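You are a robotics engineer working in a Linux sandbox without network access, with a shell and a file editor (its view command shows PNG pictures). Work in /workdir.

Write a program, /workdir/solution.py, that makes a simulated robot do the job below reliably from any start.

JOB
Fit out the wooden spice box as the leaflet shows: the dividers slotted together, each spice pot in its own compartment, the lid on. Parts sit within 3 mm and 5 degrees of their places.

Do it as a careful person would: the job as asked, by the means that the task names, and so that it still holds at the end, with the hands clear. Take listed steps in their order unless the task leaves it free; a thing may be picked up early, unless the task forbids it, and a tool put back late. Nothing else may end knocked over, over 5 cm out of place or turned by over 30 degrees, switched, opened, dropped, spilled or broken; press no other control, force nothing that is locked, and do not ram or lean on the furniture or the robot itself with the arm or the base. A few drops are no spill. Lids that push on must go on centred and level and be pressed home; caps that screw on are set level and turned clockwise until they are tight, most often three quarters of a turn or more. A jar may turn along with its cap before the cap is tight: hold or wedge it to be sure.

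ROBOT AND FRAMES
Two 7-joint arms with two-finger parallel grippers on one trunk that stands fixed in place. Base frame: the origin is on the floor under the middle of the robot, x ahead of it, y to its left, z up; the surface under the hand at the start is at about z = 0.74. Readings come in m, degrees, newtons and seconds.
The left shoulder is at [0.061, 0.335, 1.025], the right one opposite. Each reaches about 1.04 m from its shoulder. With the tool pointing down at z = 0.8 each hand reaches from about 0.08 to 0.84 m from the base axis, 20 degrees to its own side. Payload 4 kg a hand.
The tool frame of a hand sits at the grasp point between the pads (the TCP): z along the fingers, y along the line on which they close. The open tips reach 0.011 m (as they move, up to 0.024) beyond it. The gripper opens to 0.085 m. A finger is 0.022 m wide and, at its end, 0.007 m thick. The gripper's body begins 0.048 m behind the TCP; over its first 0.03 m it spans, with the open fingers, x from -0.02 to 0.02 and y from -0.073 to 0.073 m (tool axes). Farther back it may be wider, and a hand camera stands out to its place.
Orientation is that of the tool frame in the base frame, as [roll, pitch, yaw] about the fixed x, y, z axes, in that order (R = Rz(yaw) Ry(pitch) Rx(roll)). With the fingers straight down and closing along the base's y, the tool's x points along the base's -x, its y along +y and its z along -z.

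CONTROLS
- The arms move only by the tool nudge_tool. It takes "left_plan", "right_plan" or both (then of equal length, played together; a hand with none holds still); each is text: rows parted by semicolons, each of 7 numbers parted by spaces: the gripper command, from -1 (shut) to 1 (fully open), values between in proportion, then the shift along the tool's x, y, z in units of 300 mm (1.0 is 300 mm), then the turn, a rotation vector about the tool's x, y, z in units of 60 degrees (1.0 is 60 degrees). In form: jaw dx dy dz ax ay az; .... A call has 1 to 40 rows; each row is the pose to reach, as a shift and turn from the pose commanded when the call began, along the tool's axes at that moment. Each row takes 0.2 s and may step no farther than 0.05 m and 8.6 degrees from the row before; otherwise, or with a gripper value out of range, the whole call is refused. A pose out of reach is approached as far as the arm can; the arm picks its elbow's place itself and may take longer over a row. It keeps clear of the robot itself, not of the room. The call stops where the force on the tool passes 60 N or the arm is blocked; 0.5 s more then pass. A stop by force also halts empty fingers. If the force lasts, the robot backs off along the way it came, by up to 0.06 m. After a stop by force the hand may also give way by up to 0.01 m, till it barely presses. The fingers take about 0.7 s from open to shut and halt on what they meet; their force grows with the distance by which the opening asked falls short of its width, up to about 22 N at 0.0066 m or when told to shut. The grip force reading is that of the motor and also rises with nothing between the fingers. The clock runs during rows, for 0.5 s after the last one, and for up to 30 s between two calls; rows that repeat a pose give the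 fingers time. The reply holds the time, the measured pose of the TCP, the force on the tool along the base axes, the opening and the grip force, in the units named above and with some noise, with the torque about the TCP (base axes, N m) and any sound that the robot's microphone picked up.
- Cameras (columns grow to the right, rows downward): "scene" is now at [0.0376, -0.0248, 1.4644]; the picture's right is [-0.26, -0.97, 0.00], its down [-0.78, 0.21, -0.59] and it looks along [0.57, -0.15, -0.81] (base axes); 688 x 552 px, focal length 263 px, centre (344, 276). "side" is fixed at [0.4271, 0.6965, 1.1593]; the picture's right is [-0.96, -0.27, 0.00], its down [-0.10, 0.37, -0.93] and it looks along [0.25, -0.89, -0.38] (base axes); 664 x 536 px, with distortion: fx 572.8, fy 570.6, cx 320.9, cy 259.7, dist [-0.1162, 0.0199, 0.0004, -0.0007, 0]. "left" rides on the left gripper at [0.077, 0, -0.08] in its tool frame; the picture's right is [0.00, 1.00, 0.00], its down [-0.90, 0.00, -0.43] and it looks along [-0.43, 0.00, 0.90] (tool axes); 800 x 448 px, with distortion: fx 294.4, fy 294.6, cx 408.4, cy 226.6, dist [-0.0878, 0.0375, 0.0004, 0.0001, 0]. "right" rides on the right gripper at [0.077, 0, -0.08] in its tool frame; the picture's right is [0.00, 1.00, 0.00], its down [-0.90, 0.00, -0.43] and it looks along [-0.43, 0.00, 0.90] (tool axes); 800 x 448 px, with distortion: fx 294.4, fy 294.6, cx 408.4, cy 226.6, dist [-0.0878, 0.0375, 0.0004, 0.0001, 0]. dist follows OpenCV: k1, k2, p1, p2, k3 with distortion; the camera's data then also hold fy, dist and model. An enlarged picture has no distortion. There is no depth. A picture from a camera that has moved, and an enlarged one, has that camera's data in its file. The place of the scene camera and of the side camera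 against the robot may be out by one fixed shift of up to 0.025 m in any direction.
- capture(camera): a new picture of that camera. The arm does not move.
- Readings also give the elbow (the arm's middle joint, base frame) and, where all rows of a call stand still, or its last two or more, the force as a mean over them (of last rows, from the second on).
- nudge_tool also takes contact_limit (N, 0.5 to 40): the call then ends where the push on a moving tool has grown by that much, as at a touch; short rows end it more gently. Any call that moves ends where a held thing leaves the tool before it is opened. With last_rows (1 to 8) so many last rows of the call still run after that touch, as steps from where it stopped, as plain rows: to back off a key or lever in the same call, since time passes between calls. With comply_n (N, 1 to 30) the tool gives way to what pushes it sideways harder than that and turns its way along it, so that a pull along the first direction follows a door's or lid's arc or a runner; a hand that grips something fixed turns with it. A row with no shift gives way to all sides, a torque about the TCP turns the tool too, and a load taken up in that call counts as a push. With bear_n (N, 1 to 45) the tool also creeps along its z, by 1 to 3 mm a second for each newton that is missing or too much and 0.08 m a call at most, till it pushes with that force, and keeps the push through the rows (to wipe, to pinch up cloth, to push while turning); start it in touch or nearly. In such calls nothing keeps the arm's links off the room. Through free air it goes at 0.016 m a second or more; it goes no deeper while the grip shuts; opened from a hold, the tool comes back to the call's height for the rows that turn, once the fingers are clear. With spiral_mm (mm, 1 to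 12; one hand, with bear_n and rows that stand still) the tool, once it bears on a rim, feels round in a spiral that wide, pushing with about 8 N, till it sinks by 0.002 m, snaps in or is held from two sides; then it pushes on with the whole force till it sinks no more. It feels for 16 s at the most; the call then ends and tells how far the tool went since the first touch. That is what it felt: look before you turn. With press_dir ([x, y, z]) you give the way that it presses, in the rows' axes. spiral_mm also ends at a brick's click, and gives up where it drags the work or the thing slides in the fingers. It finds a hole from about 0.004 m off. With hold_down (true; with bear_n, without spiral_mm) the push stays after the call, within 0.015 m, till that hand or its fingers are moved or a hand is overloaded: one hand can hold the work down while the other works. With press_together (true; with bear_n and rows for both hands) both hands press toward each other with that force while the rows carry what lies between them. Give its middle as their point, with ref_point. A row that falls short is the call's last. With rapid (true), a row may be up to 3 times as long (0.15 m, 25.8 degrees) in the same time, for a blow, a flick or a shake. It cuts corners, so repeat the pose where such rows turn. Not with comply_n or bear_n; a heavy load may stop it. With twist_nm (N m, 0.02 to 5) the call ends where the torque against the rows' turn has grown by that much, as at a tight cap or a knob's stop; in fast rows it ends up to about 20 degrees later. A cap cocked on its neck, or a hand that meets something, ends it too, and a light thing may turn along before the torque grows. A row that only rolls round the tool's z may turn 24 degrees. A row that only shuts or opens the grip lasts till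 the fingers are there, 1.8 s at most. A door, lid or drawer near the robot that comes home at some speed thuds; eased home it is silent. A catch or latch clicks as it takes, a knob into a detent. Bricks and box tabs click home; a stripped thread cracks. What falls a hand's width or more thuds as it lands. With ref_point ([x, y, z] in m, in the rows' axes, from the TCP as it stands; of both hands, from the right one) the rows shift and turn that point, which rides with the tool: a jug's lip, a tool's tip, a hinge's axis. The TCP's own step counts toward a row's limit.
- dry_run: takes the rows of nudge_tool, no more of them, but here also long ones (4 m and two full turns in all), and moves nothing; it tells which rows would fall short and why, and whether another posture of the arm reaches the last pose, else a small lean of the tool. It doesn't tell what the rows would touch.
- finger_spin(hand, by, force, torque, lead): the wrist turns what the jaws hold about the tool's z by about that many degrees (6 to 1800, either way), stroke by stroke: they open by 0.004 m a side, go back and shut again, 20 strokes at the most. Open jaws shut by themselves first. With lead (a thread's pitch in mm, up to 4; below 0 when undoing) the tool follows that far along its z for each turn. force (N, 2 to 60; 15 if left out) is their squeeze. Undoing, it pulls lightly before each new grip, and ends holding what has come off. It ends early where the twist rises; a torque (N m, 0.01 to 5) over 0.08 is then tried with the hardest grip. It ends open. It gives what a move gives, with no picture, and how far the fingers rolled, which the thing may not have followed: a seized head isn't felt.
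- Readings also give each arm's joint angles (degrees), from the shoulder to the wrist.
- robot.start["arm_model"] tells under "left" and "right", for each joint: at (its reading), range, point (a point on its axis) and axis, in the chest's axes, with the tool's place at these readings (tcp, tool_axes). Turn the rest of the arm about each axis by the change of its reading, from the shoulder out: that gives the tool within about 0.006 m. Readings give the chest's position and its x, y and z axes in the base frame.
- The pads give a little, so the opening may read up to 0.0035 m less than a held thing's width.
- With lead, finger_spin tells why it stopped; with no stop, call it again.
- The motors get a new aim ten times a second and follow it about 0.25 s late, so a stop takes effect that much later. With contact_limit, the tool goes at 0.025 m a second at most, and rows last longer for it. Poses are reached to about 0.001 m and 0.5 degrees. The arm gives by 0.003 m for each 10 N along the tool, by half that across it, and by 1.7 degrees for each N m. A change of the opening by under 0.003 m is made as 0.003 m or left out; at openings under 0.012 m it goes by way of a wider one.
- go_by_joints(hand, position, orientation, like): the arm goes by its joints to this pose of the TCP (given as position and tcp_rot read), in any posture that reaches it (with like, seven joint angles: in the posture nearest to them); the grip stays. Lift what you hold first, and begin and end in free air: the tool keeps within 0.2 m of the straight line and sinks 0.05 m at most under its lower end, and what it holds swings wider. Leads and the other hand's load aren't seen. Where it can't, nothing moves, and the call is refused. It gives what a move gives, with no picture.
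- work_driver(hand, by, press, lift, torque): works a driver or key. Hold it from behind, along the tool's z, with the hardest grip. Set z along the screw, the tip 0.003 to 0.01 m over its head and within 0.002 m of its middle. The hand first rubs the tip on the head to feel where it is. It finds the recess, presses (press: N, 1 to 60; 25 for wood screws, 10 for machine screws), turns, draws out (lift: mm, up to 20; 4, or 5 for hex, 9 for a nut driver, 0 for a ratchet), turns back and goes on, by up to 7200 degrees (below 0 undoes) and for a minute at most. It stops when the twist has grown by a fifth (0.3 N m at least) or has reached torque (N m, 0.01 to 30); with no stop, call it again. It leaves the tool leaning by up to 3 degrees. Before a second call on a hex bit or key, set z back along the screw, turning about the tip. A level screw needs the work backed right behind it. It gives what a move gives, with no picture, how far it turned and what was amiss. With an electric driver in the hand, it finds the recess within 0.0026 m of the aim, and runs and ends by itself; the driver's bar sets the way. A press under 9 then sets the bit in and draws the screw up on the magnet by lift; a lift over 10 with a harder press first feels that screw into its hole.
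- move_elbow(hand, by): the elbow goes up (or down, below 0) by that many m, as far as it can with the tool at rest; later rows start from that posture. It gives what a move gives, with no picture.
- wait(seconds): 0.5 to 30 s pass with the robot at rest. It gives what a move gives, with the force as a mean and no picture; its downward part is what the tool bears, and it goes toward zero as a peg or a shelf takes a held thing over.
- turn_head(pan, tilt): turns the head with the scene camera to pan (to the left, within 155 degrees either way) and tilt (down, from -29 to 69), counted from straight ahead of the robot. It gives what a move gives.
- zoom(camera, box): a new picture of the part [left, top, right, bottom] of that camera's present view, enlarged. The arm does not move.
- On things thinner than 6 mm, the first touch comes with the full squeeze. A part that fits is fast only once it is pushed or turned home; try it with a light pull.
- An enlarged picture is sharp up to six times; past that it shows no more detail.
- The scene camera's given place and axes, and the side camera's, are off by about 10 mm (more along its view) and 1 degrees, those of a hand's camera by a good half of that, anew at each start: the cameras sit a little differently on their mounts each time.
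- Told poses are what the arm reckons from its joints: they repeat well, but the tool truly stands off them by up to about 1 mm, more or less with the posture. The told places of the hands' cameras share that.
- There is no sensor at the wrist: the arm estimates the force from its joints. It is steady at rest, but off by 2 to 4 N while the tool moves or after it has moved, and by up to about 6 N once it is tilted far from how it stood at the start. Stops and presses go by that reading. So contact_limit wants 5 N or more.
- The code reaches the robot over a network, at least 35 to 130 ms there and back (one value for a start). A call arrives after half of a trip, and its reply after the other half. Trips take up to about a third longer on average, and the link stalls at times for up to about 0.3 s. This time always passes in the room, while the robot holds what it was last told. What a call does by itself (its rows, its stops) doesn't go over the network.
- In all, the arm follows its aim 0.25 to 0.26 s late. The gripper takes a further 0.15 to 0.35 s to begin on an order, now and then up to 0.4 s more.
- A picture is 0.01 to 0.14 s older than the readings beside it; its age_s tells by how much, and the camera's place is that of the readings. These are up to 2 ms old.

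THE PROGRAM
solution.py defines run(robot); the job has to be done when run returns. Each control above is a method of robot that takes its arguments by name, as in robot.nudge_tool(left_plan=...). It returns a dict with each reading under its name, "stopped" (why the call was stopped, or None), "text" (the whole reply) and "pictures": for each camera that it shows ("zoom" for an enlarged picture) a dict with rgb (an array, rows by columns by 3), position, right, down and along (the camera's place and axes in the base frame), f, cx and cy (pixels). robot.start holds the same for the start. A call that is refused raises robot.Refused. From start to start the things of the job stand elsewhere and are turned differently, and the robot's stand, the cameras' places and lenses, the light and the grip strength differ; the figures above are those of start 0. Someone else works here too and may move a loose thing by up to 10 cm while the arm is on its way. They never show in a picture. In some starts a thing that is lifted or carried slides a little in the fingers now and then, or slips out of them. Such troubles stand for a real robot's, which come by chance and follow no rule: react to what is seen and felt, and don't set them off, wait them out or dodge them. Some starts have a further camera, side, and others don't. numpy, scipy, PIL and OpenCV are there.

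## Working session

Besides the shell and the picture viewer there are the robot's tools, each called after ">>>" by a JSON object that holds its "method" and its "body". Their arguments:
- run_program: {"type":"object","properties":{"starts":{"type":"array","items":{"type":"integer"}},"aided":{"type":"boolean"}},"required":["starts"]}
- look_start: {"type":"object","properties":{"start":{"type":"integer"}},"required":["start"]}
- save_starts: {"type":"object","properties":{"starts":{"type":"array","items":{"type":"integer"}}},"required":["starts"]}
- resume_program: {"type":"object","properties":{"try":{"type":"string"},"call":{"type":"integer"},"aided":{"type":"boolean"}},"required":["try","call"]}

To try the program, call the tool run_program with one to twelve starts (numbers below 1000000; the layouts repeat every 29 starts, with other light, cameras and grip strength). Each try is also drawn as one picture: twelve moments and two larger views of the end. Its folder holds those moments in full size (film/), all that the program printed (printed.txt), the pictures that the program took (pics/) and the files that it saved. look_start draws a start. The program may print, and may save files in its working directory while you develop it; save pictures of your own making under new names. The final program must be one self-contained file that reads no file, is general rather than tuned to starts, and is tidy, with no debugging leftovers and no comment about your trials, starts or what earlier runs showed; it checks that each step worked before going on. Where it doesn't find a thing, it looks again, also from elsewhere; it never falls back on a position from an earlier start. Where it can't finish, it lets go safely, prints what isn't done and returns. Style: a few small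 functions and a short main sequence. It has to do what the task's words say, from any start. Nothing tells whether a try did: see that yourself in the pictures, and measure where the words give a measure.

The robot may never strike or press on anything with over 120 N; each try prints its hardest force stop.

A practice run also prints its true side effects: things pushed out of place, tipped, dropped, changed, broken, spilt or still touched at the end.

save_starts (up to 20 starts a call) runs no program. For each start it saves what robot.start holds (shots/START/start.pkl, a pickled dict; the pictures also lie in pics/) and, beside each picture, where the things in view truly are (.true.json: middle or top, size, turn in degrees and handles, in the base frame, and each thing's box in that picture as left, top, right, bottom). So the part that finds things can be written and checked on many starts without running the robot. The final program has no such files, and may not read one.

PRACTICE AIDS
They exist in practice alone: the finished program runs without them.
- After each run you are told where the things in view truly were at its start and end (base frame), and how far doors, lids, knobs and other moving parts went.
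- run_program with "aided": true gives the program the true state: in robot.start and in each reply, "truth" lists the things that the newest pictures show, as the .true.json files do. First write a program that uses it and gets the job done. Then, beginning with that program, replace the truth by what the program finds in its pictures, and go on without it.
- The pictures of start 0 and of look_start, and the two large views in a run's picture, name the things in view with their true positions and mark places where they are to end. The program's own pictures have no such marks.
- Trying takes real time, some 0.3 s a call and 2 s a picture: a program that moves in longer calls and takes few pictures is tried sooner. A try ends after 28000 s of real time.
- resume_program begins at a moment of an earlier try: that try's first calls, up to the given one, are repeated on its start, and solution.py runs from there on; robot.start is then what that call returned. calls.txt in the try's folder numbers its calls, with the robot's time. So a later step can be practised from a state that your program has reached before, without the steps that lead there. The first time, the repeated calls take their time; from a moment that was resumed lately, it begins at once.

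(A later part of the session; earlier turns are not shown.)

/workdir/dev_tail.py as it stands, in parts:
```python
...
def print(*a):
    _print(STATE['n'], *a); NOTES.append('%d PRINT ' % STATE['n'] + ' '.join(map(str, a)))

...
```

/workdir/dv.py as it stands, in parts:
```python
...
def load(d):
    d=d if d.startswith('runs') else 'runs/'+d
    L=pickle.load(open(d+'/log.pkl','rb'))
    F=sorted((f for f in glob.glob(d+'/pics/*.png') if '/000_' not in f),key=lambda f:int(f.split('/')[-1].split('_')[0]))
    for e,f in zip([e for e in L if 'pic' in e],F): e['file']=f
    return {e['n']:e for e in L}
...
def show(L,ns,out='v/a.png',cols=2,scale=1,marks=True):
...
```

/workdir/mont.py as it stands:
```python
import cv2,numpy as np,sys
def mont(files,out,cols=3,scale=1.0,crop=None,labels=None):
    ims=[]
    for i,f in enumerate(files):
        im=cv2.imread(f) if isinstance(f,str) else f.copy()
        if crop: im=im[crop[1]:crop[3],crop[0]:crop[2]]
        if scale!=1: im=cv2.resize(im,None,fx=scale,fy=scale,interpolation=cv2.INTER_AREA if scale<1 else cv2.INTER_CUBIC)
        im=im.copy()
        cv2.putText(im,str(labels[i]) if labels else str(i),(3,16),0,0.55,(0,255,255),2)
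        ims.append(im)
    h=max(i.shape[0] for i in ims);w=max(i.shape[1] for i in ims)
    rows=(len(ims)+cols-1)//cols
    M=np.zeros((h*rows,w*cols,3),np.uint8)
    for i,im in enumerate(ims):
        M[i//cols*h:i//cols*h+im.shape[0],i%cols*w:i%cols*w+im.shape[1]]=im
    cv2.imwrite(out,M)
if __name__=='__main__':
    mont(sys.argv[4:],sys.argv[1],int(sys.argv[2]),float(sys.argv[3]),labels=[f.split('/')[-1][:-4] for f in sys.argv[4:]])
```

```bash
cd /workdir && cat p4_job.py
```

```text
# ---------------------------------------------------------------- finding the things

# Finger tip poses (x, y, z, heading, lean) to look around from.
BOX_LOOKOUTS = [(0.52, 0.0, 1.05, -10, 28), (0.58, 0.12, 1.05, -45, 28), (0.45, -0.1, 1.05, -20, 32)]
RACK_LOOKOUTS = [(0.54, 0.33, 1.05, -80, 26), (0.42, 0.25, 1.05, 0, 26), (0.62, 0.2, 1.05, -45, 26)]
LID_LOOKOUTS = [(0.68, 0.27, 1.02, 0, 28), (0.5, 0.25, 1.05, 0, 26), (0.55, 0.05, 1.05, -20, 28)]
POT_LOOKOUTS = [(0.66, -0.02, 1.0, 15, 30), (0.42, 0.0, 1.0, 15, 26), (0.40, -0.18, 1.0, -10, 26),
                (0.40, -0.34, 1.0, -30, 26), (0.56, -0.30, 1.0, -25, 26), (0.74, -0.30, 1.0, -20, 30)]
# The same from the middle of the box's rim, for finding how a camera sits.
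TRIM_POSES = {"left": [(-0.05, 0, 0.17, 0, 26), (-0.03, 0.05, 0.09, 0, 26), (-0.02, -0.04, 0.11, -20, 28),
                       (0.04, 0.05, 0.09, -85, 30), (-0.04, 0.05, 0.13, -85, 30)],
              "right": [(-0.05, -0.02, 0.17, 20, 26), (-0.04, 0.04, 0.09, 20, 28), (-0.01, -0.06, 0.09, 25, 26),
                        (-0.03, 0.03, 0.11, -25, 28)]}


def candidates(arm, shape, height, lookouts, cell):
    """Looks around from one pose after another; yields what still looks like the shape from right above."""
    yaws = np.arange(-shape.period / 2, shape.period / 2, 2)
    arm.opening = 0.085
    for lookout in lookouts:
        arm.travel(hand(*lookout))
        view, = arm.look()
        for guess, _ in search(view, shape, at_height(view.camera, height), 0.3, yaws, cell, 2):
            arm.travel(hand(min(guess[0, 3] - 0.05, FRONT), guess[1, 3], 1.0, -15, 28))
            (place, score), = search(arm.look()[0], shape, guess, 0.04, yaws, cell)
            note("cand", place, score)
            if score > 0.4:
                yield place


def trim_camera(arm, box):
    """Finds how the hand's camera really sits by looking at the box from several sides. Returns the box's place."""
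    views, arm.opening = [], 0.085
    for x, y, z, heading, lean in TRIM_POSES[arm.side]:
        arm.travel(hand(box[0, 3] + x, box[1, 3] + y, RIM + z, heading, lean))
        views += arm.look()
    box, share, trim = fit(views, BOX.outline, box, FLAT, (0.025, 0.018, 0.012, 0.008, 0.005, 0.003, 0.002, 0.001, 0.001),
                           np.repeat([0.002, 0.001], 3))
    note("trim", box, share, (to_twist(trim) * 1000).round(1))
    if share < 0.75 or norm(trim[:3, 3]) > 0.03:
        return None
    arm.trim = arm.trim @ trim
    return box


def find_box(arm):
    for guess in candidates(arm, BOX, RIM, BOX_LOOKOUTS, 0.004):
        box = trim_camera(arm, guess)
        if box is not None:
            return box
    raise Trouble("the box is not to be seen")


def in_box(box, place):
    return np.abs((inv(box) @ place)[:2, 3]).max() < 0.108


def find_dividers(arm, box):
    """The dividers that stand outside the box, as (name, place)."""
    for shape in (RACK, STRIP):
        for guess in candidates(arm, shape, DIVIDER.rest, RACK_LOOKOUTS, 0.002):
            if shape is RACK:
                guess = guess @ pose(y=RACK_PITCH / 2)
            heading = wrap(yaw_of(guess) + 45, 180) - 45
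            arm.travel(hand(guess[0, 3], guess[1, 3], 0.95, heading, 26) @ pose(x=-0.03))
            views = arm.look()
            row = [measure(views, STRIP, guess @ pose(y=k * RACK_PITCH), 0.008) for k in range(-3, 4)]
            marks = [(slot_mark(views[0], place), place) for place in row if place is not None and not in_box(box, place)]
            note("marks", guess, [round(float(mark), 2) for mark, _ in marks])
            if marks:
                return [(LOWER if mark > 0.12 else UPPER, place) for mark, place in marks]
    return []


def find_lid(arm, box):
    for guess in candidates(arm, LID_FRAME, LID.rest, LID_LOOKOUTS, 0.003):
        if not in_box(box, guess):
            return [("lid", guess)]
    return []


def find_pots(arm, box):
    """All pots on the table and in the box, as (name, place)."""
    pots, arm.opening = [], 0.085
    for lookout in POT_LOOKOUTS:
        arm.travel(hand(*lookout))
        view, = arm.look()
        around = at_height(view.camera, POT.rest)
        inside = search(view, RINGS, box @ pose(z=POT_PLACES["salt"][2, 3]), 0.08, [0], 0.001, 9)
        outside = search(view, RINGS, around, 0.3, [0], 0.001, 18)
        for place, score in inside + [found for found in outside if not in_box(box, found[0])]:
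            if score > 0.4:
                same = [pot for pot in pots if apart(pot[0][1], place) < 0.012] or [[]]
                if not same[0]:
                    pots += same
                same[0].append((score, place, spice_misfits(view, place)))
    best = [max(pot, key=lambda sighting: sighting[0]) for pot in pots]
    misfits = np.array([np.median([sighting[2] for sighting in pot], 0) for pot in pots]).reshape(-1, len(SPICES))
    doubts = np.array([max(0.75 - score, 0) * 2 + 0.3 / len(pot) for (score, _, _), pot in zip(best, pots)])
    cost = misfits + doubts[:, None]
    found = [(list(SPICES)[k], best[i][1], cost[i, k], len(pots[i])) for i, k in zip(*linear_sum_assignment(cost))]
    for name, place, c, n in found:
        note("pot " + name, place, c, n)
    return [(name, place) for name, place, c, n in found if c < 1.0]


# ---------------------------------------------------------------- handling a part

def ends_of(part, place):
    return carry(place, np.array([[0.0995, 0, 0], [-0.0995, 0, 0]])) if part is DIVIDER else ()


def inspect(arm, part, guess, grasp):
    """Goes over a part with the hand as it would take it, and measures it."""
    arm.opening = part.opening + 0.03 * (part is DIVIDER)
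    arm.travel(at_height(guess @ grasp, CLEAR) @ pose(x=-0.01))
    place = measure(arm.look(ends_of(part, guess)), part.shape, guess, 0.012, FLAT if part is POT else LEVEL)
    if place is None:
        raise Trouble("it is not where it should be")
    return place


def pick(arm, part, place, grasp):
    """Grips a part that is seen to stand still. Returns its pose in the tool's frame."""
    arm.opening = part.opening
    for _ in range(2):
        arm.settle(pose(z=0.035) @ place @ grasp)
        seen = measure(arm.look(), part.shape, place, 0.006)
        if seen is None or apart(seen, place) > 0.003:
            raise Trouble("it has moved")
        place = seen
    if arm.lower(arm.tool[2, 3] - (place @ grasp)[2, 3], 8):
        raise Trouble("the fingers met something")
    arm.set_fingers(0)
    views = arm.look(ends_of(part, place))
    seen = measure(views, part.shape, place, 0.003)
    if not holds(arm, part) or seen is None:
        raise Trouble("the grip missed")
    return inv(views[0].tool) @ seen


def holds(arm, part):
    return arm.opening == 0 and -0.004 < arm.width - part.width < 0.002


def check_hold(arm, part, hold, play):
    """Measures a part in the hand. Returns its pose in the tool's frame, and the views."""
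    if not holds(arm, part):
        raise Trouble("it slipped out")
    views = arm.look(ends_of(part, arm.tool @ hold))
    guess = views[0].tool @ hold
    seen = measure(views, part.shape, guess, play + 0.002, part.slack)
    if seen is not None: note("hold", seen, (to_twist(inv(guess) @ seen) * 1000).round(2))  # dev
    if seen is None or apart(seen, guess) > play:
        raise Trouble("it slid in the fingers")
    return inv(views[0].tool) @ seen, views


def measure_box(views, box):
    seen = measure(views, BOX, box, 0.003, LEVEL)
    if seen is None:
        raise BoxMoved("the box is not where it was")
    return seen


def put(arm, part, hold, box, spot):
    """Carries the part in the hand over the box and lowers it into its place. Returns the box's place."""
    foot = pose(z=-part.hang)
    arm.travel(at_height(box @ spot, RIM + 0.015) @ inv(hold @ foot), box[0, 3] - 0.05 if part is LID else FRONT)
    hold, views = check_hold(arm, part, hold, 0.0006 if part is DIVIDER else 0.006)
    if part is not LID:
        box = measure_box(views, box)
    arm.settle(at_height(box @ spot, box[2, 3] + 0.003), hold @ foot)
    note("entry", arm.tool @ hold, (to_twist(inv(box @ spot) @ arm.tool @ hold @ foot) * 1000).round(1))
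    if part is DIVIDER:
        arm.lower(0.012, 8)
        note("entered", arm.tool @ hold, (to_twist(inv(box @ spot) @ arm.tool @ hold @ foot) * 1000).round(1))
        check_hold(arm, part, hold, 0.0013)
    arm.lower((arm.tool @ hold)[2, 3] - (box @ spot)[2, 3] + 0.004, 8)
    note("seat", arm.tool @ hold, (to_twist(inv(box @ spot) @ arm.tool @ hold) * 1000).round(1))
    if (arm.tool @ hold)[2, 3] > (box @ spot)[2, 3] + 0.002:
        raise Trouble("it does not go home")
    if part is DIVIDER:
        check_hold(arm, part, hold, 0.002)
    return box


def put_back(arm, origin):
    """Sets the thing in the hand down where it was taken."""
    arm.travel(at_height(origin, CLEAR), min(arm.tool[0, 3], FRONT))
    arm.settle(pose(z=0.04) @ origin)
    arm.lower(0.042, 8)


def transfer(arm, part, source, grasp, box, spot):
    """Moves a part to its spot in the box. Returns where it and the box are seen afterwards."""
    if part is LID:
        arm.travel(at_height(box @ spot @ grasp, CLEAR))
        box = measure_box(arm.look(), box)
    try:
        hold = pick(arm, part, inspect(arm, part, source, grasp), grasp)
        origin = arm.tool
        try:
            box = put(arm, part, hold, box, spot)
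        except Trouble as trouble:
            note("trouble " + str(trouble), arm.tool)
            if holds(arm, part):
                put_back(arm, origin)
            raise
    finally:
        arm.set_fingers(part.opening)
        arm.move(at_height(arm.tool, CLEAR), step=0.02)
    return inspect(arm, part, box @ spot, grasp), box


# ---------------------------------------------------------------- the job

class BoxMoved(Trouble):
    """The box has to be found again."""


LOWER, UPPER = "divider with its slots up", "divider with its slots down"
STEPS = ([(LOWER, DIVIDER, spot) for spot in LOWER_PLACES] + [(UPPER, DIVIDER, spot) for spot in UPPER_PLACES]
         + [(name, POT, spot) for name, spot in POT_PLACES.items()] + [("lid", LID, LID_PLACE)])


class Bench:
    """The two arms, and where the box and the parts were last seen."""

    def __init__(self, robot):
        self.left = Arm(robot, "left", hand(0.45, 0.35, 1.03, 0, 25))
        self.right = Arm(robot, "right", hand(0.42, -0.30, 1.05, -10, 25))
        self.box, self.seen = None, []

    def use(self, arm):
        (self.left if arm is self.right else self.right).park()
        return arm

    def prepare(self):
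        self.left.unfold()
        self.right.unfold()
        self.box = find_box(self.left)
        if trim_camera(self.use(self.right), self.box) is None:
            raise Trouble("the right hand's camera does not show the box")

    def locate(self, name, part):
        """Where the next part of a name is; looks around if that is not known."""
        if name not in dict(self.seen):
            if part is POT:
                self.seen = find_pots(self.use(self.right), self.box)
            else:
                self.seen = (find_lid if part is LID else find_dividers)(self.use(self.left), self.box)
        if name not in dict(self.seen):
            raise Trouble("it is not to be seen")
        return self.seen.pop([other for other, _ in self.seen].index(name))[1]

    def install(self, name, part, spot):
        """Brings a part to its spot, and tries again till it is seen to sit there."""
        for _ in range(6):
            try:
                source = self.locate(name, part)
                own = self.right if part is POT else self.left
                plans = {arm: plan_grasp(arm, part, source, self.box @ spot) for arm in (self.left, self.right)}
                arm = min(plans, key=lambda arm: plans[arm][0] + 5 * (arm is not own))
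                _, grasp, turn = plans[arm]
                place, self.box = transfer(self.use(arm), part, source, grasp, self.box, spot @ turn)
                error = (place - self.box @ spot)[:3, 3]
                note("DONE " + name, place, (error * 1000).round(1))
                if norm(error[:2]) < 0.002 and error[2] < 0.002:
                    return
                self.seen.insert(0, (name, place))
            except Trouble as trouble:
                print(f"{name}: {trouble}")
                self.seen = []
                if isinstance(trouble, BoxMoved):
                    self.box = find_box(self.use(self.left))
        raise Trouble(f"the {name} is not in its place")


def run(robot):
    bench = Bench(robot)
    try:
        bench.prepare()
        for step in STEPS:
            bench.install(*step)
        print("The spice box is fitted out.")
    except (Trouble, robot.Refused) as trouble:
        print(f"Not finished: {trouble}")
    bench.left.park()
    bench.right.park()
```

```bash
cd /workdir && cat dev_tail.py build.py nt.sh dv.py; ls runs | tail -30; nproc
```

```text
# ======================= development logging =======================
import pickle, time, traceback, sys
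np.set_printoptions(suppress=True, linewidth=200)
LOG, NOTES, STATE = [], [], dict(truth=[], n=0, t=0)

def note(tag, place, *rest):
    near = sorted(STATE['truth'], key=lambda t: norm(np.array(t['centre'][:2]) - place[:2, 3]))[:1]
    tr = ''.join(' ~%s d%s y%s t%s z%s' % (t['name'], ((place[:2, 3] - t['centre'][:2]) * 1000).round(1), t['yaw'], t['tilt'], t['foot_top_z'][1]) for t in near)
    NOTES.append('%d t%.0f %s %s y%.1f %s%s' % (STATE['n'], STATE['t'], tag, place[:3, 3].round(4), yaw_of(place), ' '.join(('%.2f' % r if isinstance(r, (float, np.floating)) else str(r)) for r in rest), tr))

class Proxy:
    def __init__(s, robot):
        s.r, s.start, s.Refused = robot, robot.start, robot.Refused
    def __getattr__(s, name):
        def call(**kw):
            rep = getattr(s.r, name)(**kw)
            STATE['n'] += 1
            STATE['t'] = rep.get('time', STATE['t'])
            stack = [f.name for f in traceback.extract_stack()[:-1]]
            e = dict(n=STATE['n'], call=name, kw=kw, tag='/'.join(stack[stack.index('_run') + 1:]) if '_run' in stack else '/'.join(stack[-5:]), rep={k: v for k, v in rep.items() if k not in ('pictures', 'truth')})
            if rep.get('pictures'):
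                pic = list(rep['pictures'].values())[0]
                e['pic'] = {k: v for k, v in pic.items() if k != 'rgb'}
                e['truth'] = STATE['truth'] = rep.get('truth', [])
            if rep.get('stopped') and 'as was asked' not in rep['stopped']:
                NOTES.append('%d STOP %s' % (STATE['n'], rep['stopped']))
            LOG.append(e)
            return rep
        return call

_view_of = Arm.view_of
def view_of(self, reply, name):
    v = _view_of(self, reply, name)
    v.n = STATE['n']
    LOG[-1].update(camera=v.camera, tool=v.tool, width=v.width, side=self.side)
    return v
Arm.view_of = view_of

_measure, _fit, _search = measure, fit, search
def fit(*a, **k):
    out = _fit(*a, **k); STATE['share'] = out[1]; return out
def search(*a, **k):
    out = _search(*a, **k); STATE['score'] = out[0][1]; return out
def measure(views, shape, guess, *a, **k):
    out = _measure(views, shape, guess, *a, **k)
    name = [n for n, v in globals().items() if v is shape][0]
    LOG[-1].setdefault('measures', []).append(dict(views=[v.n for v in views], shape=name, guess=guess, a=a, k=k, out=out, score=STATE['score'], share=STATE['share']))
    who = sys._getframe(1).f_code.co_name
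    note('  m %s %s%s' % (who, name, ' NONE' * (out is None)), guess if out is None else out, STATE['score'], STATE['share'], '' if out is None else ((out - guess)[:3, 3] * 1000).round(2))
    return out

_print = print
def print(*a):
    _print(STATE['n'], *a); NOTES.append('%d PRINT ' % STATE['n'] + ' '.join(map(str, a)))

_main = run
def _run(robot):
    _main(Proxy(robot))
def run(robot):
    t0 = time.time()
    try:
        _run(robot)
    finally:
        _print('calls', STATE['n'], 'robot s', STATE['t'], 'real s', int(time.time() - t0))
        pickle.dump(LOG, open('log.pkl', 'wb'))
        open('notes.txt', 'w').write('\n'.join(NOTES) + '\n')
import sys,re
src=''.join(open(f).read() for f in ('p1_vision.py','p2_things.py','p3_arm.py','p4_job.py'))
if sys.argv[1]=='dev': src+=open('dev_tail.py').read()
else: src=''.join(l for l in src.splitlines(True) if not l.strip().startswith('note(') and not l.rstrip().endswith('# dev'))
open('solution.py','w').write(src)
compile(src,'solution.py','exec')
print(len(src.splitlines()),'lines')
#!/bin/bash
# nt.sh run from to [exclude]
awk -v a=$2 -v b=$3 '$1>=a && $1<=b' runs/$1/notes.txt | grep -v "${4:-find_dividers}" | sed 's/slotted divider/div/; s/divider with its slots/div/; s/  */ /g' | cut -c1-165
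import pickle,glob,time,json,sys
exec(''.join(open(f).read() for f in('p1_vision.py','p2_things.py','p3_arm.py')))
from mont import mont
np.set_printoptions(suppress=True,linewidth=200)
def tool_of(rep,side): return matrix(Rotation.from_euler('xyz',rep[side+'_tcp_rot'],degrees=True).as_matrix(),rep[side+'_position'])
def load(d):
    d=d if d.startswith('runs') else 'runs/'+d
    L=pickle.load(open(d+'/log.pkl','rb'))
    F=sorted((f for f in glob.glob(d+'/pics/*.png') if '/000_' not in f),key=lambda f:int(f.split('/')[-1].split('_')[0]))
    for e,f in zip([e for e in L if 'pic' in e],F): e['file']=f
    return {e['n']:e for e in L}
def rgb(e): return cv2.imread(e['file'])[...,::-1]
def view(e): return View(dict(e['pic'],rgb=rgb(e)),e['camera'],e['tool'],e['width'])
def draw(v,outl,im=None,col=(255,0,255),k=1):
    if im is None: im=cv2.resize(np.clip(v.rgb,0,255).astype(np.uint8),None,fx=k,fy=k,interpolation=cv2.INTER_CUBIC)
    for p,h in zip(v.pixels(outl[:,:3]),v.behind_fingers(outl[:,:3])):
        if not h and np.abs(p).max()<5000: cv2.circle(im,tuple(np.rint((p+.5)*k-.5).astype(int).tolist()),1,col,-1)
    return im
def show(L,ns,out='v/a.png',cols=2,scale=1,marks=True):
    ims=[]
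    for n in ns:
        e=L[n];im=np.ascontiguousarray(rgb(e))
        if marks and 'camera' in e:
            v=view(e)
            for f in L.values():
                for m in f.get('measures',[]):
                    if n in m['views']: draw(v,moved(globals()[m['shape']].outline[::2],m['guess'] if m['out'] is None else m['out']),im,(255,0,0) if m['out'] is None else (0,255,255))
        ims.append(im[...,::-1])
    mont(ims,out,cols,scale,labels=[f"{n} {L[n]['tag'].split('/')[-3:-1]}" for n in ns])
def true(e,name,near=None):
    c=[t for t in e['truth'] if t['name']==name]
    if near is not None and c: return min(c,key=lambda t:norm(np.array(t['centre'][:2])-near[:2]))
    return c[0] if c else None
002_start1
004_start0
005_start0
006_start0
007_start15
007_start17
007_start2
007_start22
007_start23
007_start25
007_start4
007_start9
008_start2
008_start23
009_start2
009_start20
010_start2
011_start1
011_start11
011_start20
011_start5
2
```

```bash
cd /workdir && ./nt.sh 011_start5 290 345 xxx; echo; ./nt.sh 011_start5 440 500 xxx; python3 -c "
from dv import *
L=load('011_start5')
for n in list(range(300,308))+list(range(332,339)):
    e=L[n]; r=e['rep']; print(n,e['call'],e['tag'],r.get('right_position'),r.get('right_tcp_rot'),r.get('right_width'),r.get('right_wrist_force'),r.get('stopped'))
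print(L[304]['rep']['text'])
print(L[304]['kw'])
"
```

```text
290 t358 m inspect RINGS [0.6377 0.0072 0.7858] y16.3 0.63 0.65 [0.84 0.56 0. ] ~salt pot d[0.7 0.2] y-68.0 t0 z0.8
290 t358 DONE salt [0.6377 0.0072 0.7858] y16.3 [0.8 0.6 0. ] ~salt pot d[0.7 0.2] y-68.0 t0 z0.8
293 t361 m inspect RINGS [ 0.7941 -0.0573 0.7767] y0.0 0.72 0.75 [-0.85 0.07 0. ] ~mustard pot d[0.1 0.7] y161.0 t0 z0.791
297 t365 m pick RINGS [ 0.7944 -0.0573 0.7767] y0.0 0.51 0.97 [0.25 0.05 0. ] ~mustard pot d[0.4 0.7] y161.0 t0 z0.791
300 t368 m pick RINGS [ 0.7943 -0.0573 0.7767] y0.0 0.51 0.96 [-0.06 -0.05 0. ] ~mustard pot d[0.3 0.7] y161.0 t0 z0.791
303 t372 m pick RINGS [ 0.7944 -0.0568 0.7767] y0.0 0.36 1.00 [0.05 0.53 0. ] ~mustard pot d[0.4 0.2] y161.0 t0 z0.791
304 STOP stopped in row 7 (right hand): the held thing left the tool; the commanded pose is now the measured one
304 t374 trouble the right arm stopped: stopped in row 7 (right hand): the held thing left the tool; the commanded pose is now the measured one [ 0.7893 -0.0569 0.88
306 PRINT mustard: the right arm stopped: stopped in row 7 (right hand): the held thing left the tool; the commanded pose is now the measured one
318 t389 pot chilli [0.7038 0.0076 0.7858] y0.0 0.40 5 ~chilli pot d[-0.2 0.6] y-165.0 t0 z0.8
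318 t389 pot coriander [ 0.7028 -0.0574 0.7858] y0.0 0.15 5 ~coriander pot d[-0.2 0.6] y-34.0 t0 z0.8
318 t389 pot turmeric [0.7018 0.0746 0.7858] y0.0 0.60 4 ~turmeric pot d[-0.2 0.6] y-89.0 t0 z0.8
318 t389 pot salt [0.6368 0.0066 0.7858] y0.0 0.31 5 ~salt pot d[-0.2 -0.4] y-68.0 t0 z0.8
318 t389 pot cardamom [0.6348 0.0706 0.7858] y0.0 0.28 5 ~cardamom pot d[-0.2 -1.4] y-20.0 t0 z0.8
318 t389 pot mace [ 0.6904 -0.2847 0.7767] y0.0 0.20 6 ~mace pot d[-0.6 0.3] y72.0 t0 z0.791
318 t389 pot mustard [ 0.7944 -0.0697 0.7767] y0.0 0.21 3 ~mustard pot d[-0.6 -0.7] y170.0 t0 z0.791
318 t389 pot rock salt [ 0.4231 -0.0334 0.7767] y0.0 0.23 2 ~rock salt pot d[-0.9 -0.4] y58.0 t0 z0.791
318 t389 pot cumin [ 0.6368 -0.2045 0.7767] y0.0 0.12 5 ~cumin pot d[0.8 0.5] y-82.0 t0 z0.791
321 t393 m inspect RINGS [ 0.795 -0.0689 0.7767] y0.0 0.75 0.81 [0.65 0.83 0. ] ~mustard pot d[0. 0.1] y170.0 t0 z0.791
329 t402 m pick RINGS [ 0.7951 -0.0687 0.7767] y0.0 0.52 0.96 [0.07 0.2 0. ] ~mustard pot d[0.1 0.3] y170.0 t0 z0.791
332 t404 m pick RINGS [ 0.7952 -0.0689 0.7767] y0.0 0.51 0.96 [ 0.08 -0.23 0. ] ~mustard pot d[0.2 0.1] y170.0 t0 z0.791
335 t408 m pick RINGS [ 0.7952 -0.0684 0.7767] y0.0 0.36 0.98 [0.02 0.53 0. ] ~mustard pot d[0.2 0.6] y170.0 t0 z0.791
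336 STOP stopped in row 7 (right hand): the held thing left the tool; the commanded pose is now the measured one
336 t410 trouble the right arm stopped: stopped in row 7 (right hand): the held thing left the tool; the commanded pose is now the measured one [ 0.7891 -0.0683 0.88
338 PRINT mustard: the right arm stopped: stopped in row 7 (right hand): the held thing left the tool; the commanded pose is now the measured one

442 t550 m pick LID_RIM [0.8366 0.268 0.7546] y-4.8 0.58 1.00 [ 0.13 -0.18 0. ] ~glazed lid d[ 0.6 -0. ] y-95.0 t0 z0.776
444 t551 m pick LID_RIM [0.8366 0.268 0.7546] y-4.8 0.58 1.00 [0.05 0.05 0. ] ~glazed lid d[0.6 0. ] y-95.0 t0 z0.776
447 t556 m pick LID_RIM [0.8367 0.2684 0.7546] y-4.8 0.60 1.00 [0.12 0.33 0. ] ~glazed lid d[ 0.7 -0.6] y-95.0 t0 z0.776
452 t564 m check_hold LID_RIM [0.6342 0.0087 0.8381] y1.3 0.45 0.79 [-2.2 2.52 0.4 ] ~glazed lid d[-0.8 1.7] y-89.0 t0 z0.856
452 t564 hold [0.6342 0.0087 0.8381] y1.3 [-2.15 2.56 0.4 2.56 -3.99 1.81] ~glazed lid d[-0.8 1.7] y-89.0 t0 z0.856
453 t565 entry [0.637 0.0063 0.8258] y1.3 [-0. 0.2 -5.7 1.4 -2.1 -2.2] ~spice box d[-0. 0.3] y-89.0 t0 z0.808
454 t566 seat [0.637 0.0062 0.8251] y1.3 [ 0. 0.1 8.3 1.9 -0.4 -2.2] ~spice box d[0. 0.2] y-89.0 t0 z0.808
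454 t566 trouble it does not go home [0.6341 0.0047 0.8518] y-13.7 ~glazed lid d[-0.9 -2.3] y-89.0 t0 z0.856
464 PRINT lid: it does not go home
468 t590 cand [0.8369 0.2682 0.7547] y-7.0 0.60 ~glazed lid d[ 1.9 -0.8] y-95.0 t0 z0.776
470 t593 m measure_box BOX [0.6373 0.0052 0.8082] y1.4 0.63 1.00 [ 0.66 -1.76 0.12] ~spice box d[ 0.3 -0.8] y-89.0 t0 z0.808
473 t597 m inspect LID_RIM [0.8366 0.2687 0.7548] y-4.6 0.71 1.00 [-0.31 0.43 0.14] ~glazed lid d[ 1.6 -0.3] y-95.0 t0 z0.776
476 t600 m pick LID_RIM [0.8365 0.2687 0.7548] y-4.6 0.58 1.00 [-0.1 0.06 0. ] ~glazed lid d[ 1.5 -0.3] y-95.0 t0 z0.776
483 t607 m pick LID_RIM [0.8365 0.2687 0.7548] y-4.6 0.58 1.00 [-0. -0.02 0. ] ~glazed lid d[ 1.5 -0.3] y-95.0 t0 z0.776
486 t612 m pick LID_RIM [0.8366 0.2691 0.7548] y-4.6 0.60 1.00 [0.15 0.37 0. ] ~glazed lid d[0.6 0.1] y-95.0 t0 z0.776
491 t620 m check_hold LID_RIM [0.6376 0.0063 0.8376] y1.6 0.60 1.00 [-0.01 0.19 0.03] ~spice box d[0.6 0.3] y-89.0 t0 z0.808
491 t620 hold [0.6376 0.0063 0.8376] y1.6 [-0. 0.19 0.03 -2.65 -1.4 -0.59] ~spice box d[0.6 0.3] y-89.0 t0 z0.808
492 t621 entry [0.6373 0.0054 0.8262] y1.5 [-0. 0.2 -5.4 -0.5 -3.1 2.3] ~spice box d[ 0.3 -0.6] y-89.0 t0 z0.808
493 t623 seat [0.6379 0.0052 0.8168] y1.5 [ 0.5 -0. -0.1 -1.6 -1. 1.5] ~spice box d[ 0.9 -0.8] y-89.0 t0 z0.808
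497 t627 m inspect LID_RIM [0.6376 0.0044 0.8169] y1.4 0.65 1.00 [ 0.26 -0.82 0.01] ~glazed lid d[ 0.6 -0.6] y-89.0 t0 z0.838
497 t627 DONE lid [0.6376 0.0044 0.8169] y1.4 [ 0.3 -0.8 0. ] ~glazed lid d[ 0.6 -0.6] y-89.0 t0 z0.838
497 PRINT The spice box is fitted out.
300 capture run/install/transfer/pick/look None None None None None
301 nudge_tool run/install/transfer/pick/lower/move [0.7888, -0.0571, 0.8041] [-180.0, -26.0, -0.2] 0.0256 [0.0, -1.7, 0.7] None
302 nudge_tool run/install/transfer/pick/set_fingers/move [0.7888, -0.0571, 0.8044] [-180.0, -26.0, -0.2] 0.0132 [-0.5, -1.8, 0.2] None
303 capture run/install/transfer/pick/look None None None None None
304 nudge_tool run/install/transfer/put/travel/move [0.7893, -0.0569, 0.8881] [180.0, -26.1, -0.3] 0.0 [0.2, -0.3, 0.3] stopped in row 7 (right hand): the held thing left the tool; the commanded pose is now the measured one
305 nudge_tool run/install/transfer/set_fingers/move [0.7893, -0.0569, 0.8881] [180.0, -26.1, -0.2] 0.026 [0.2, -0.2, 0.4] None
306 nudge_tool run/install/transfer/move [0.7888, -0.057, 0.8998] [180.0, -26.1, -0.2] 0.026 [0.1, 0.2, 1.6] None
307 nudge_tool run/install/locate/find_pots/travel/move [0.649, -0.0228, 1.0208] [179.9, -30.0, 15.1] 0.0853 [0.7, -0.8, 0.4] None
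332 capture run/install/transfer/pick/look None None None None None
333 nudge_tool run/install/transfer/pick/lower/move [0.7895, -0.0688, 0.805] [-179.9, -26.2, 0.1] 0.0265 [0.7, -0.2, 2.5] None
334 nudge_tool run/install/transfer/pick/set_fingers/move [0.7897, -0.0687, 0.8051] [-179.7, -25.7, 0.0] 0.0132 [0.8, -0.2, 1.0] None
335 capture run/install/transfer/pick/look None None None None None
336 nudge_tool run/install/transfer/put/travel/move [0.7891, -0.0683, 0.8881] [-179.8, -25.7, 0.0] 0.0 [0.7, -0.3, 1.0] stopped in row 7 (right hand): the held thing left the tool; the commanded pose is now the measured one
337 nudge_tool run/install/transfer/set_fingers/move [0.789, -0.0683, 0.8881] [-179.8, -25.7, 0.1] 0.026 [0.4, 0.0, 0.8] None
338 nudge_tool run/install/transfer/move [0.7889, -0.0686, 0.8997] [-179.8, -25.7, 0.0] 0.026 [0.3, -0.8, 1.8] None
time: 374.0
left_position: [0.4384, 0.3495, 1.05]
left_tcp_rot: [179.9, -25.1, 0.0]
left_wrist_force: [1.0, -0.6, 1.3]
left_mean force: [1.03, -0.67, 1.25]
left_torque: [-0.03, 0.15, -0.05]
left_width: 0.05
left_grip_force: 0.1
left_joint angles: [9.3, -6.7, 12.5, 117.5, -0.1, 44.0, 3.5]
left_elbow: [0.0142, 0.343, 1.443]
right_position: [0.7893, -0.0569, 0.8881]
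right_tcp_rot: [180.0, -26.1, -0.3]
right_wrist_force: [0.2, -0.3, 0.3]
right_mean force: [0.54, 0.19, 0.92]
right_torque: [-0.15, -0.09, -0.05]
right_width: 0.0
right_grip_force: 29.5
right_joint angles: [26.6, 56.7, 5.4, 49.9, 8.1, 50.0, -28.8]
right_elbow: [0.3769, -0.1771, 1.2549]
right joints allow a turn about the tool's z of: [170.0, -220.0]
chest position: [0.0001, -0.0001, 1.0249]
chest axes: [[1.0, 0.0, 0.0], [0.0, 1.0, 0.0], [0.0, 0.0, 1.0]]
head pan, tilt: [-3.8, 52.2]
stopped in row 7 (right hand): the held thing left the tool; the commanded pose is now the measured one
{'right_plan': '-1.0000 0.02424 -0.00000 -0.04971 0.00000 0.00000 0.00000; -1.0000 0.04849 -0.00000 -0.09941 0.00000 0.00000 0.00000; -1.0000 0.07273 -0.00000 -0.14912 0.00000 0.00000 0.00000; -1.0000 0.09697 -0.00000 -0.19882 0.00000 0.00000 0.00000; -1.0000 0.12122 -0.00000 -0.24853 0.00000 0.00000 0.00000; -1.0000 0.12122 -0.00000 -0.24853 0.00000 0.00000 0.00000; -1.0000 0.12122 -0.00000 -0.24853 0.00000 0.00000 0.00000'}
```

```bash
cd /workdir && python3 -c "
from dv import *
L=load('011_start5')
show(L,[447,452,491,303],'v/a.png',2,1)
for n in (447,452,491):
    print(n,[ (t['centre'],t['yaw'],t['tilt'],t['foot_top_z']) for t in L[n]['truth'] if 'lid' in t['name']], L[n]['tool'][:3,3], L[n]['width'])
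for n in range(447,456): 
    e=L[n]; r=e['rep']; print(n,e['call'],e['tag'],r.get('left_position'),r.get('left_tcp_rot'),r.get('left_width'),r.get('left_wrist_force'),r.get('stopped'))
"
```

```text
447 [([0.836, 0.269, 0.758], -95.0, 0, [0.74, 0.776])] [0.83165488 0.2698391  0.78173992] 0.0212
452 [([0.635, 0.007, 0.838], -89.0, 0, [0.82, 0.856])] [0.63130284 0.00719602 0.86480164] 0.0212
491 [([0.637, 0.006, 0.841], -88.0, 0, [0.822, 0.859])] [0.63317039 0.00681003 0.86509182] 0.0212
447 capture run/install/transfer/pick/look None None None None None
448 nudge_tool run/install/transfer/put/travel/move [0.8312, 0.2701, 0.8651] [-179.7, -25.7, -19.7] 0.0212 [0.9, -1.1, -2.8] None
449 nudge_tool run/install/transfer/put/travel/move [0.587, 0.2718, 0.8642] [-179.8, -25.7, -19.7] 0.0212 [1.6, -1.6, -3.6] None
450 nudge_tool run/install/transfer/put/travel/move [0.5866, 0.007, 0.8659] [-179.8, -26.2, -13.7] 0.0212 [1.0, -0.4, -3.5] None
451 nudge_tool run/install/transfer/put/travel/move [0.6312, 0.0074, 0.8648] [-179.9, -25.7, -13.7] 0.0212 [0.8, -0.6, -3.0] None
452 capture run/install/transfer/put/check_hold/look None None None None None
453 nudge_tool run/install/transfer/put/settle/move [0.634, 0.0048, 0.8525] [-179.9, -25.7, -13.7] 0.0212 [-0.5, -1.2, -3.2] None
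454 nudge_tool run/install/transfer/put/lower/move [0.6341, 0.0047, 0.8518] [-179.9, -25.6, -13.7] 0.0212 [-0.7, -0.5, -2.2] stopped in row 4 (left hand): the force on the tool changed by as much as was asked; the commanded pose now lies on the row's line, as far along as the tool got
455 nudge_tool run/install/transfer/put_back/travel/move [0.634, 0.0043, 0.8998] [-179.9, -25.7, -13.7] 0.0212 [1.3, -1.7, -3.1] None
```

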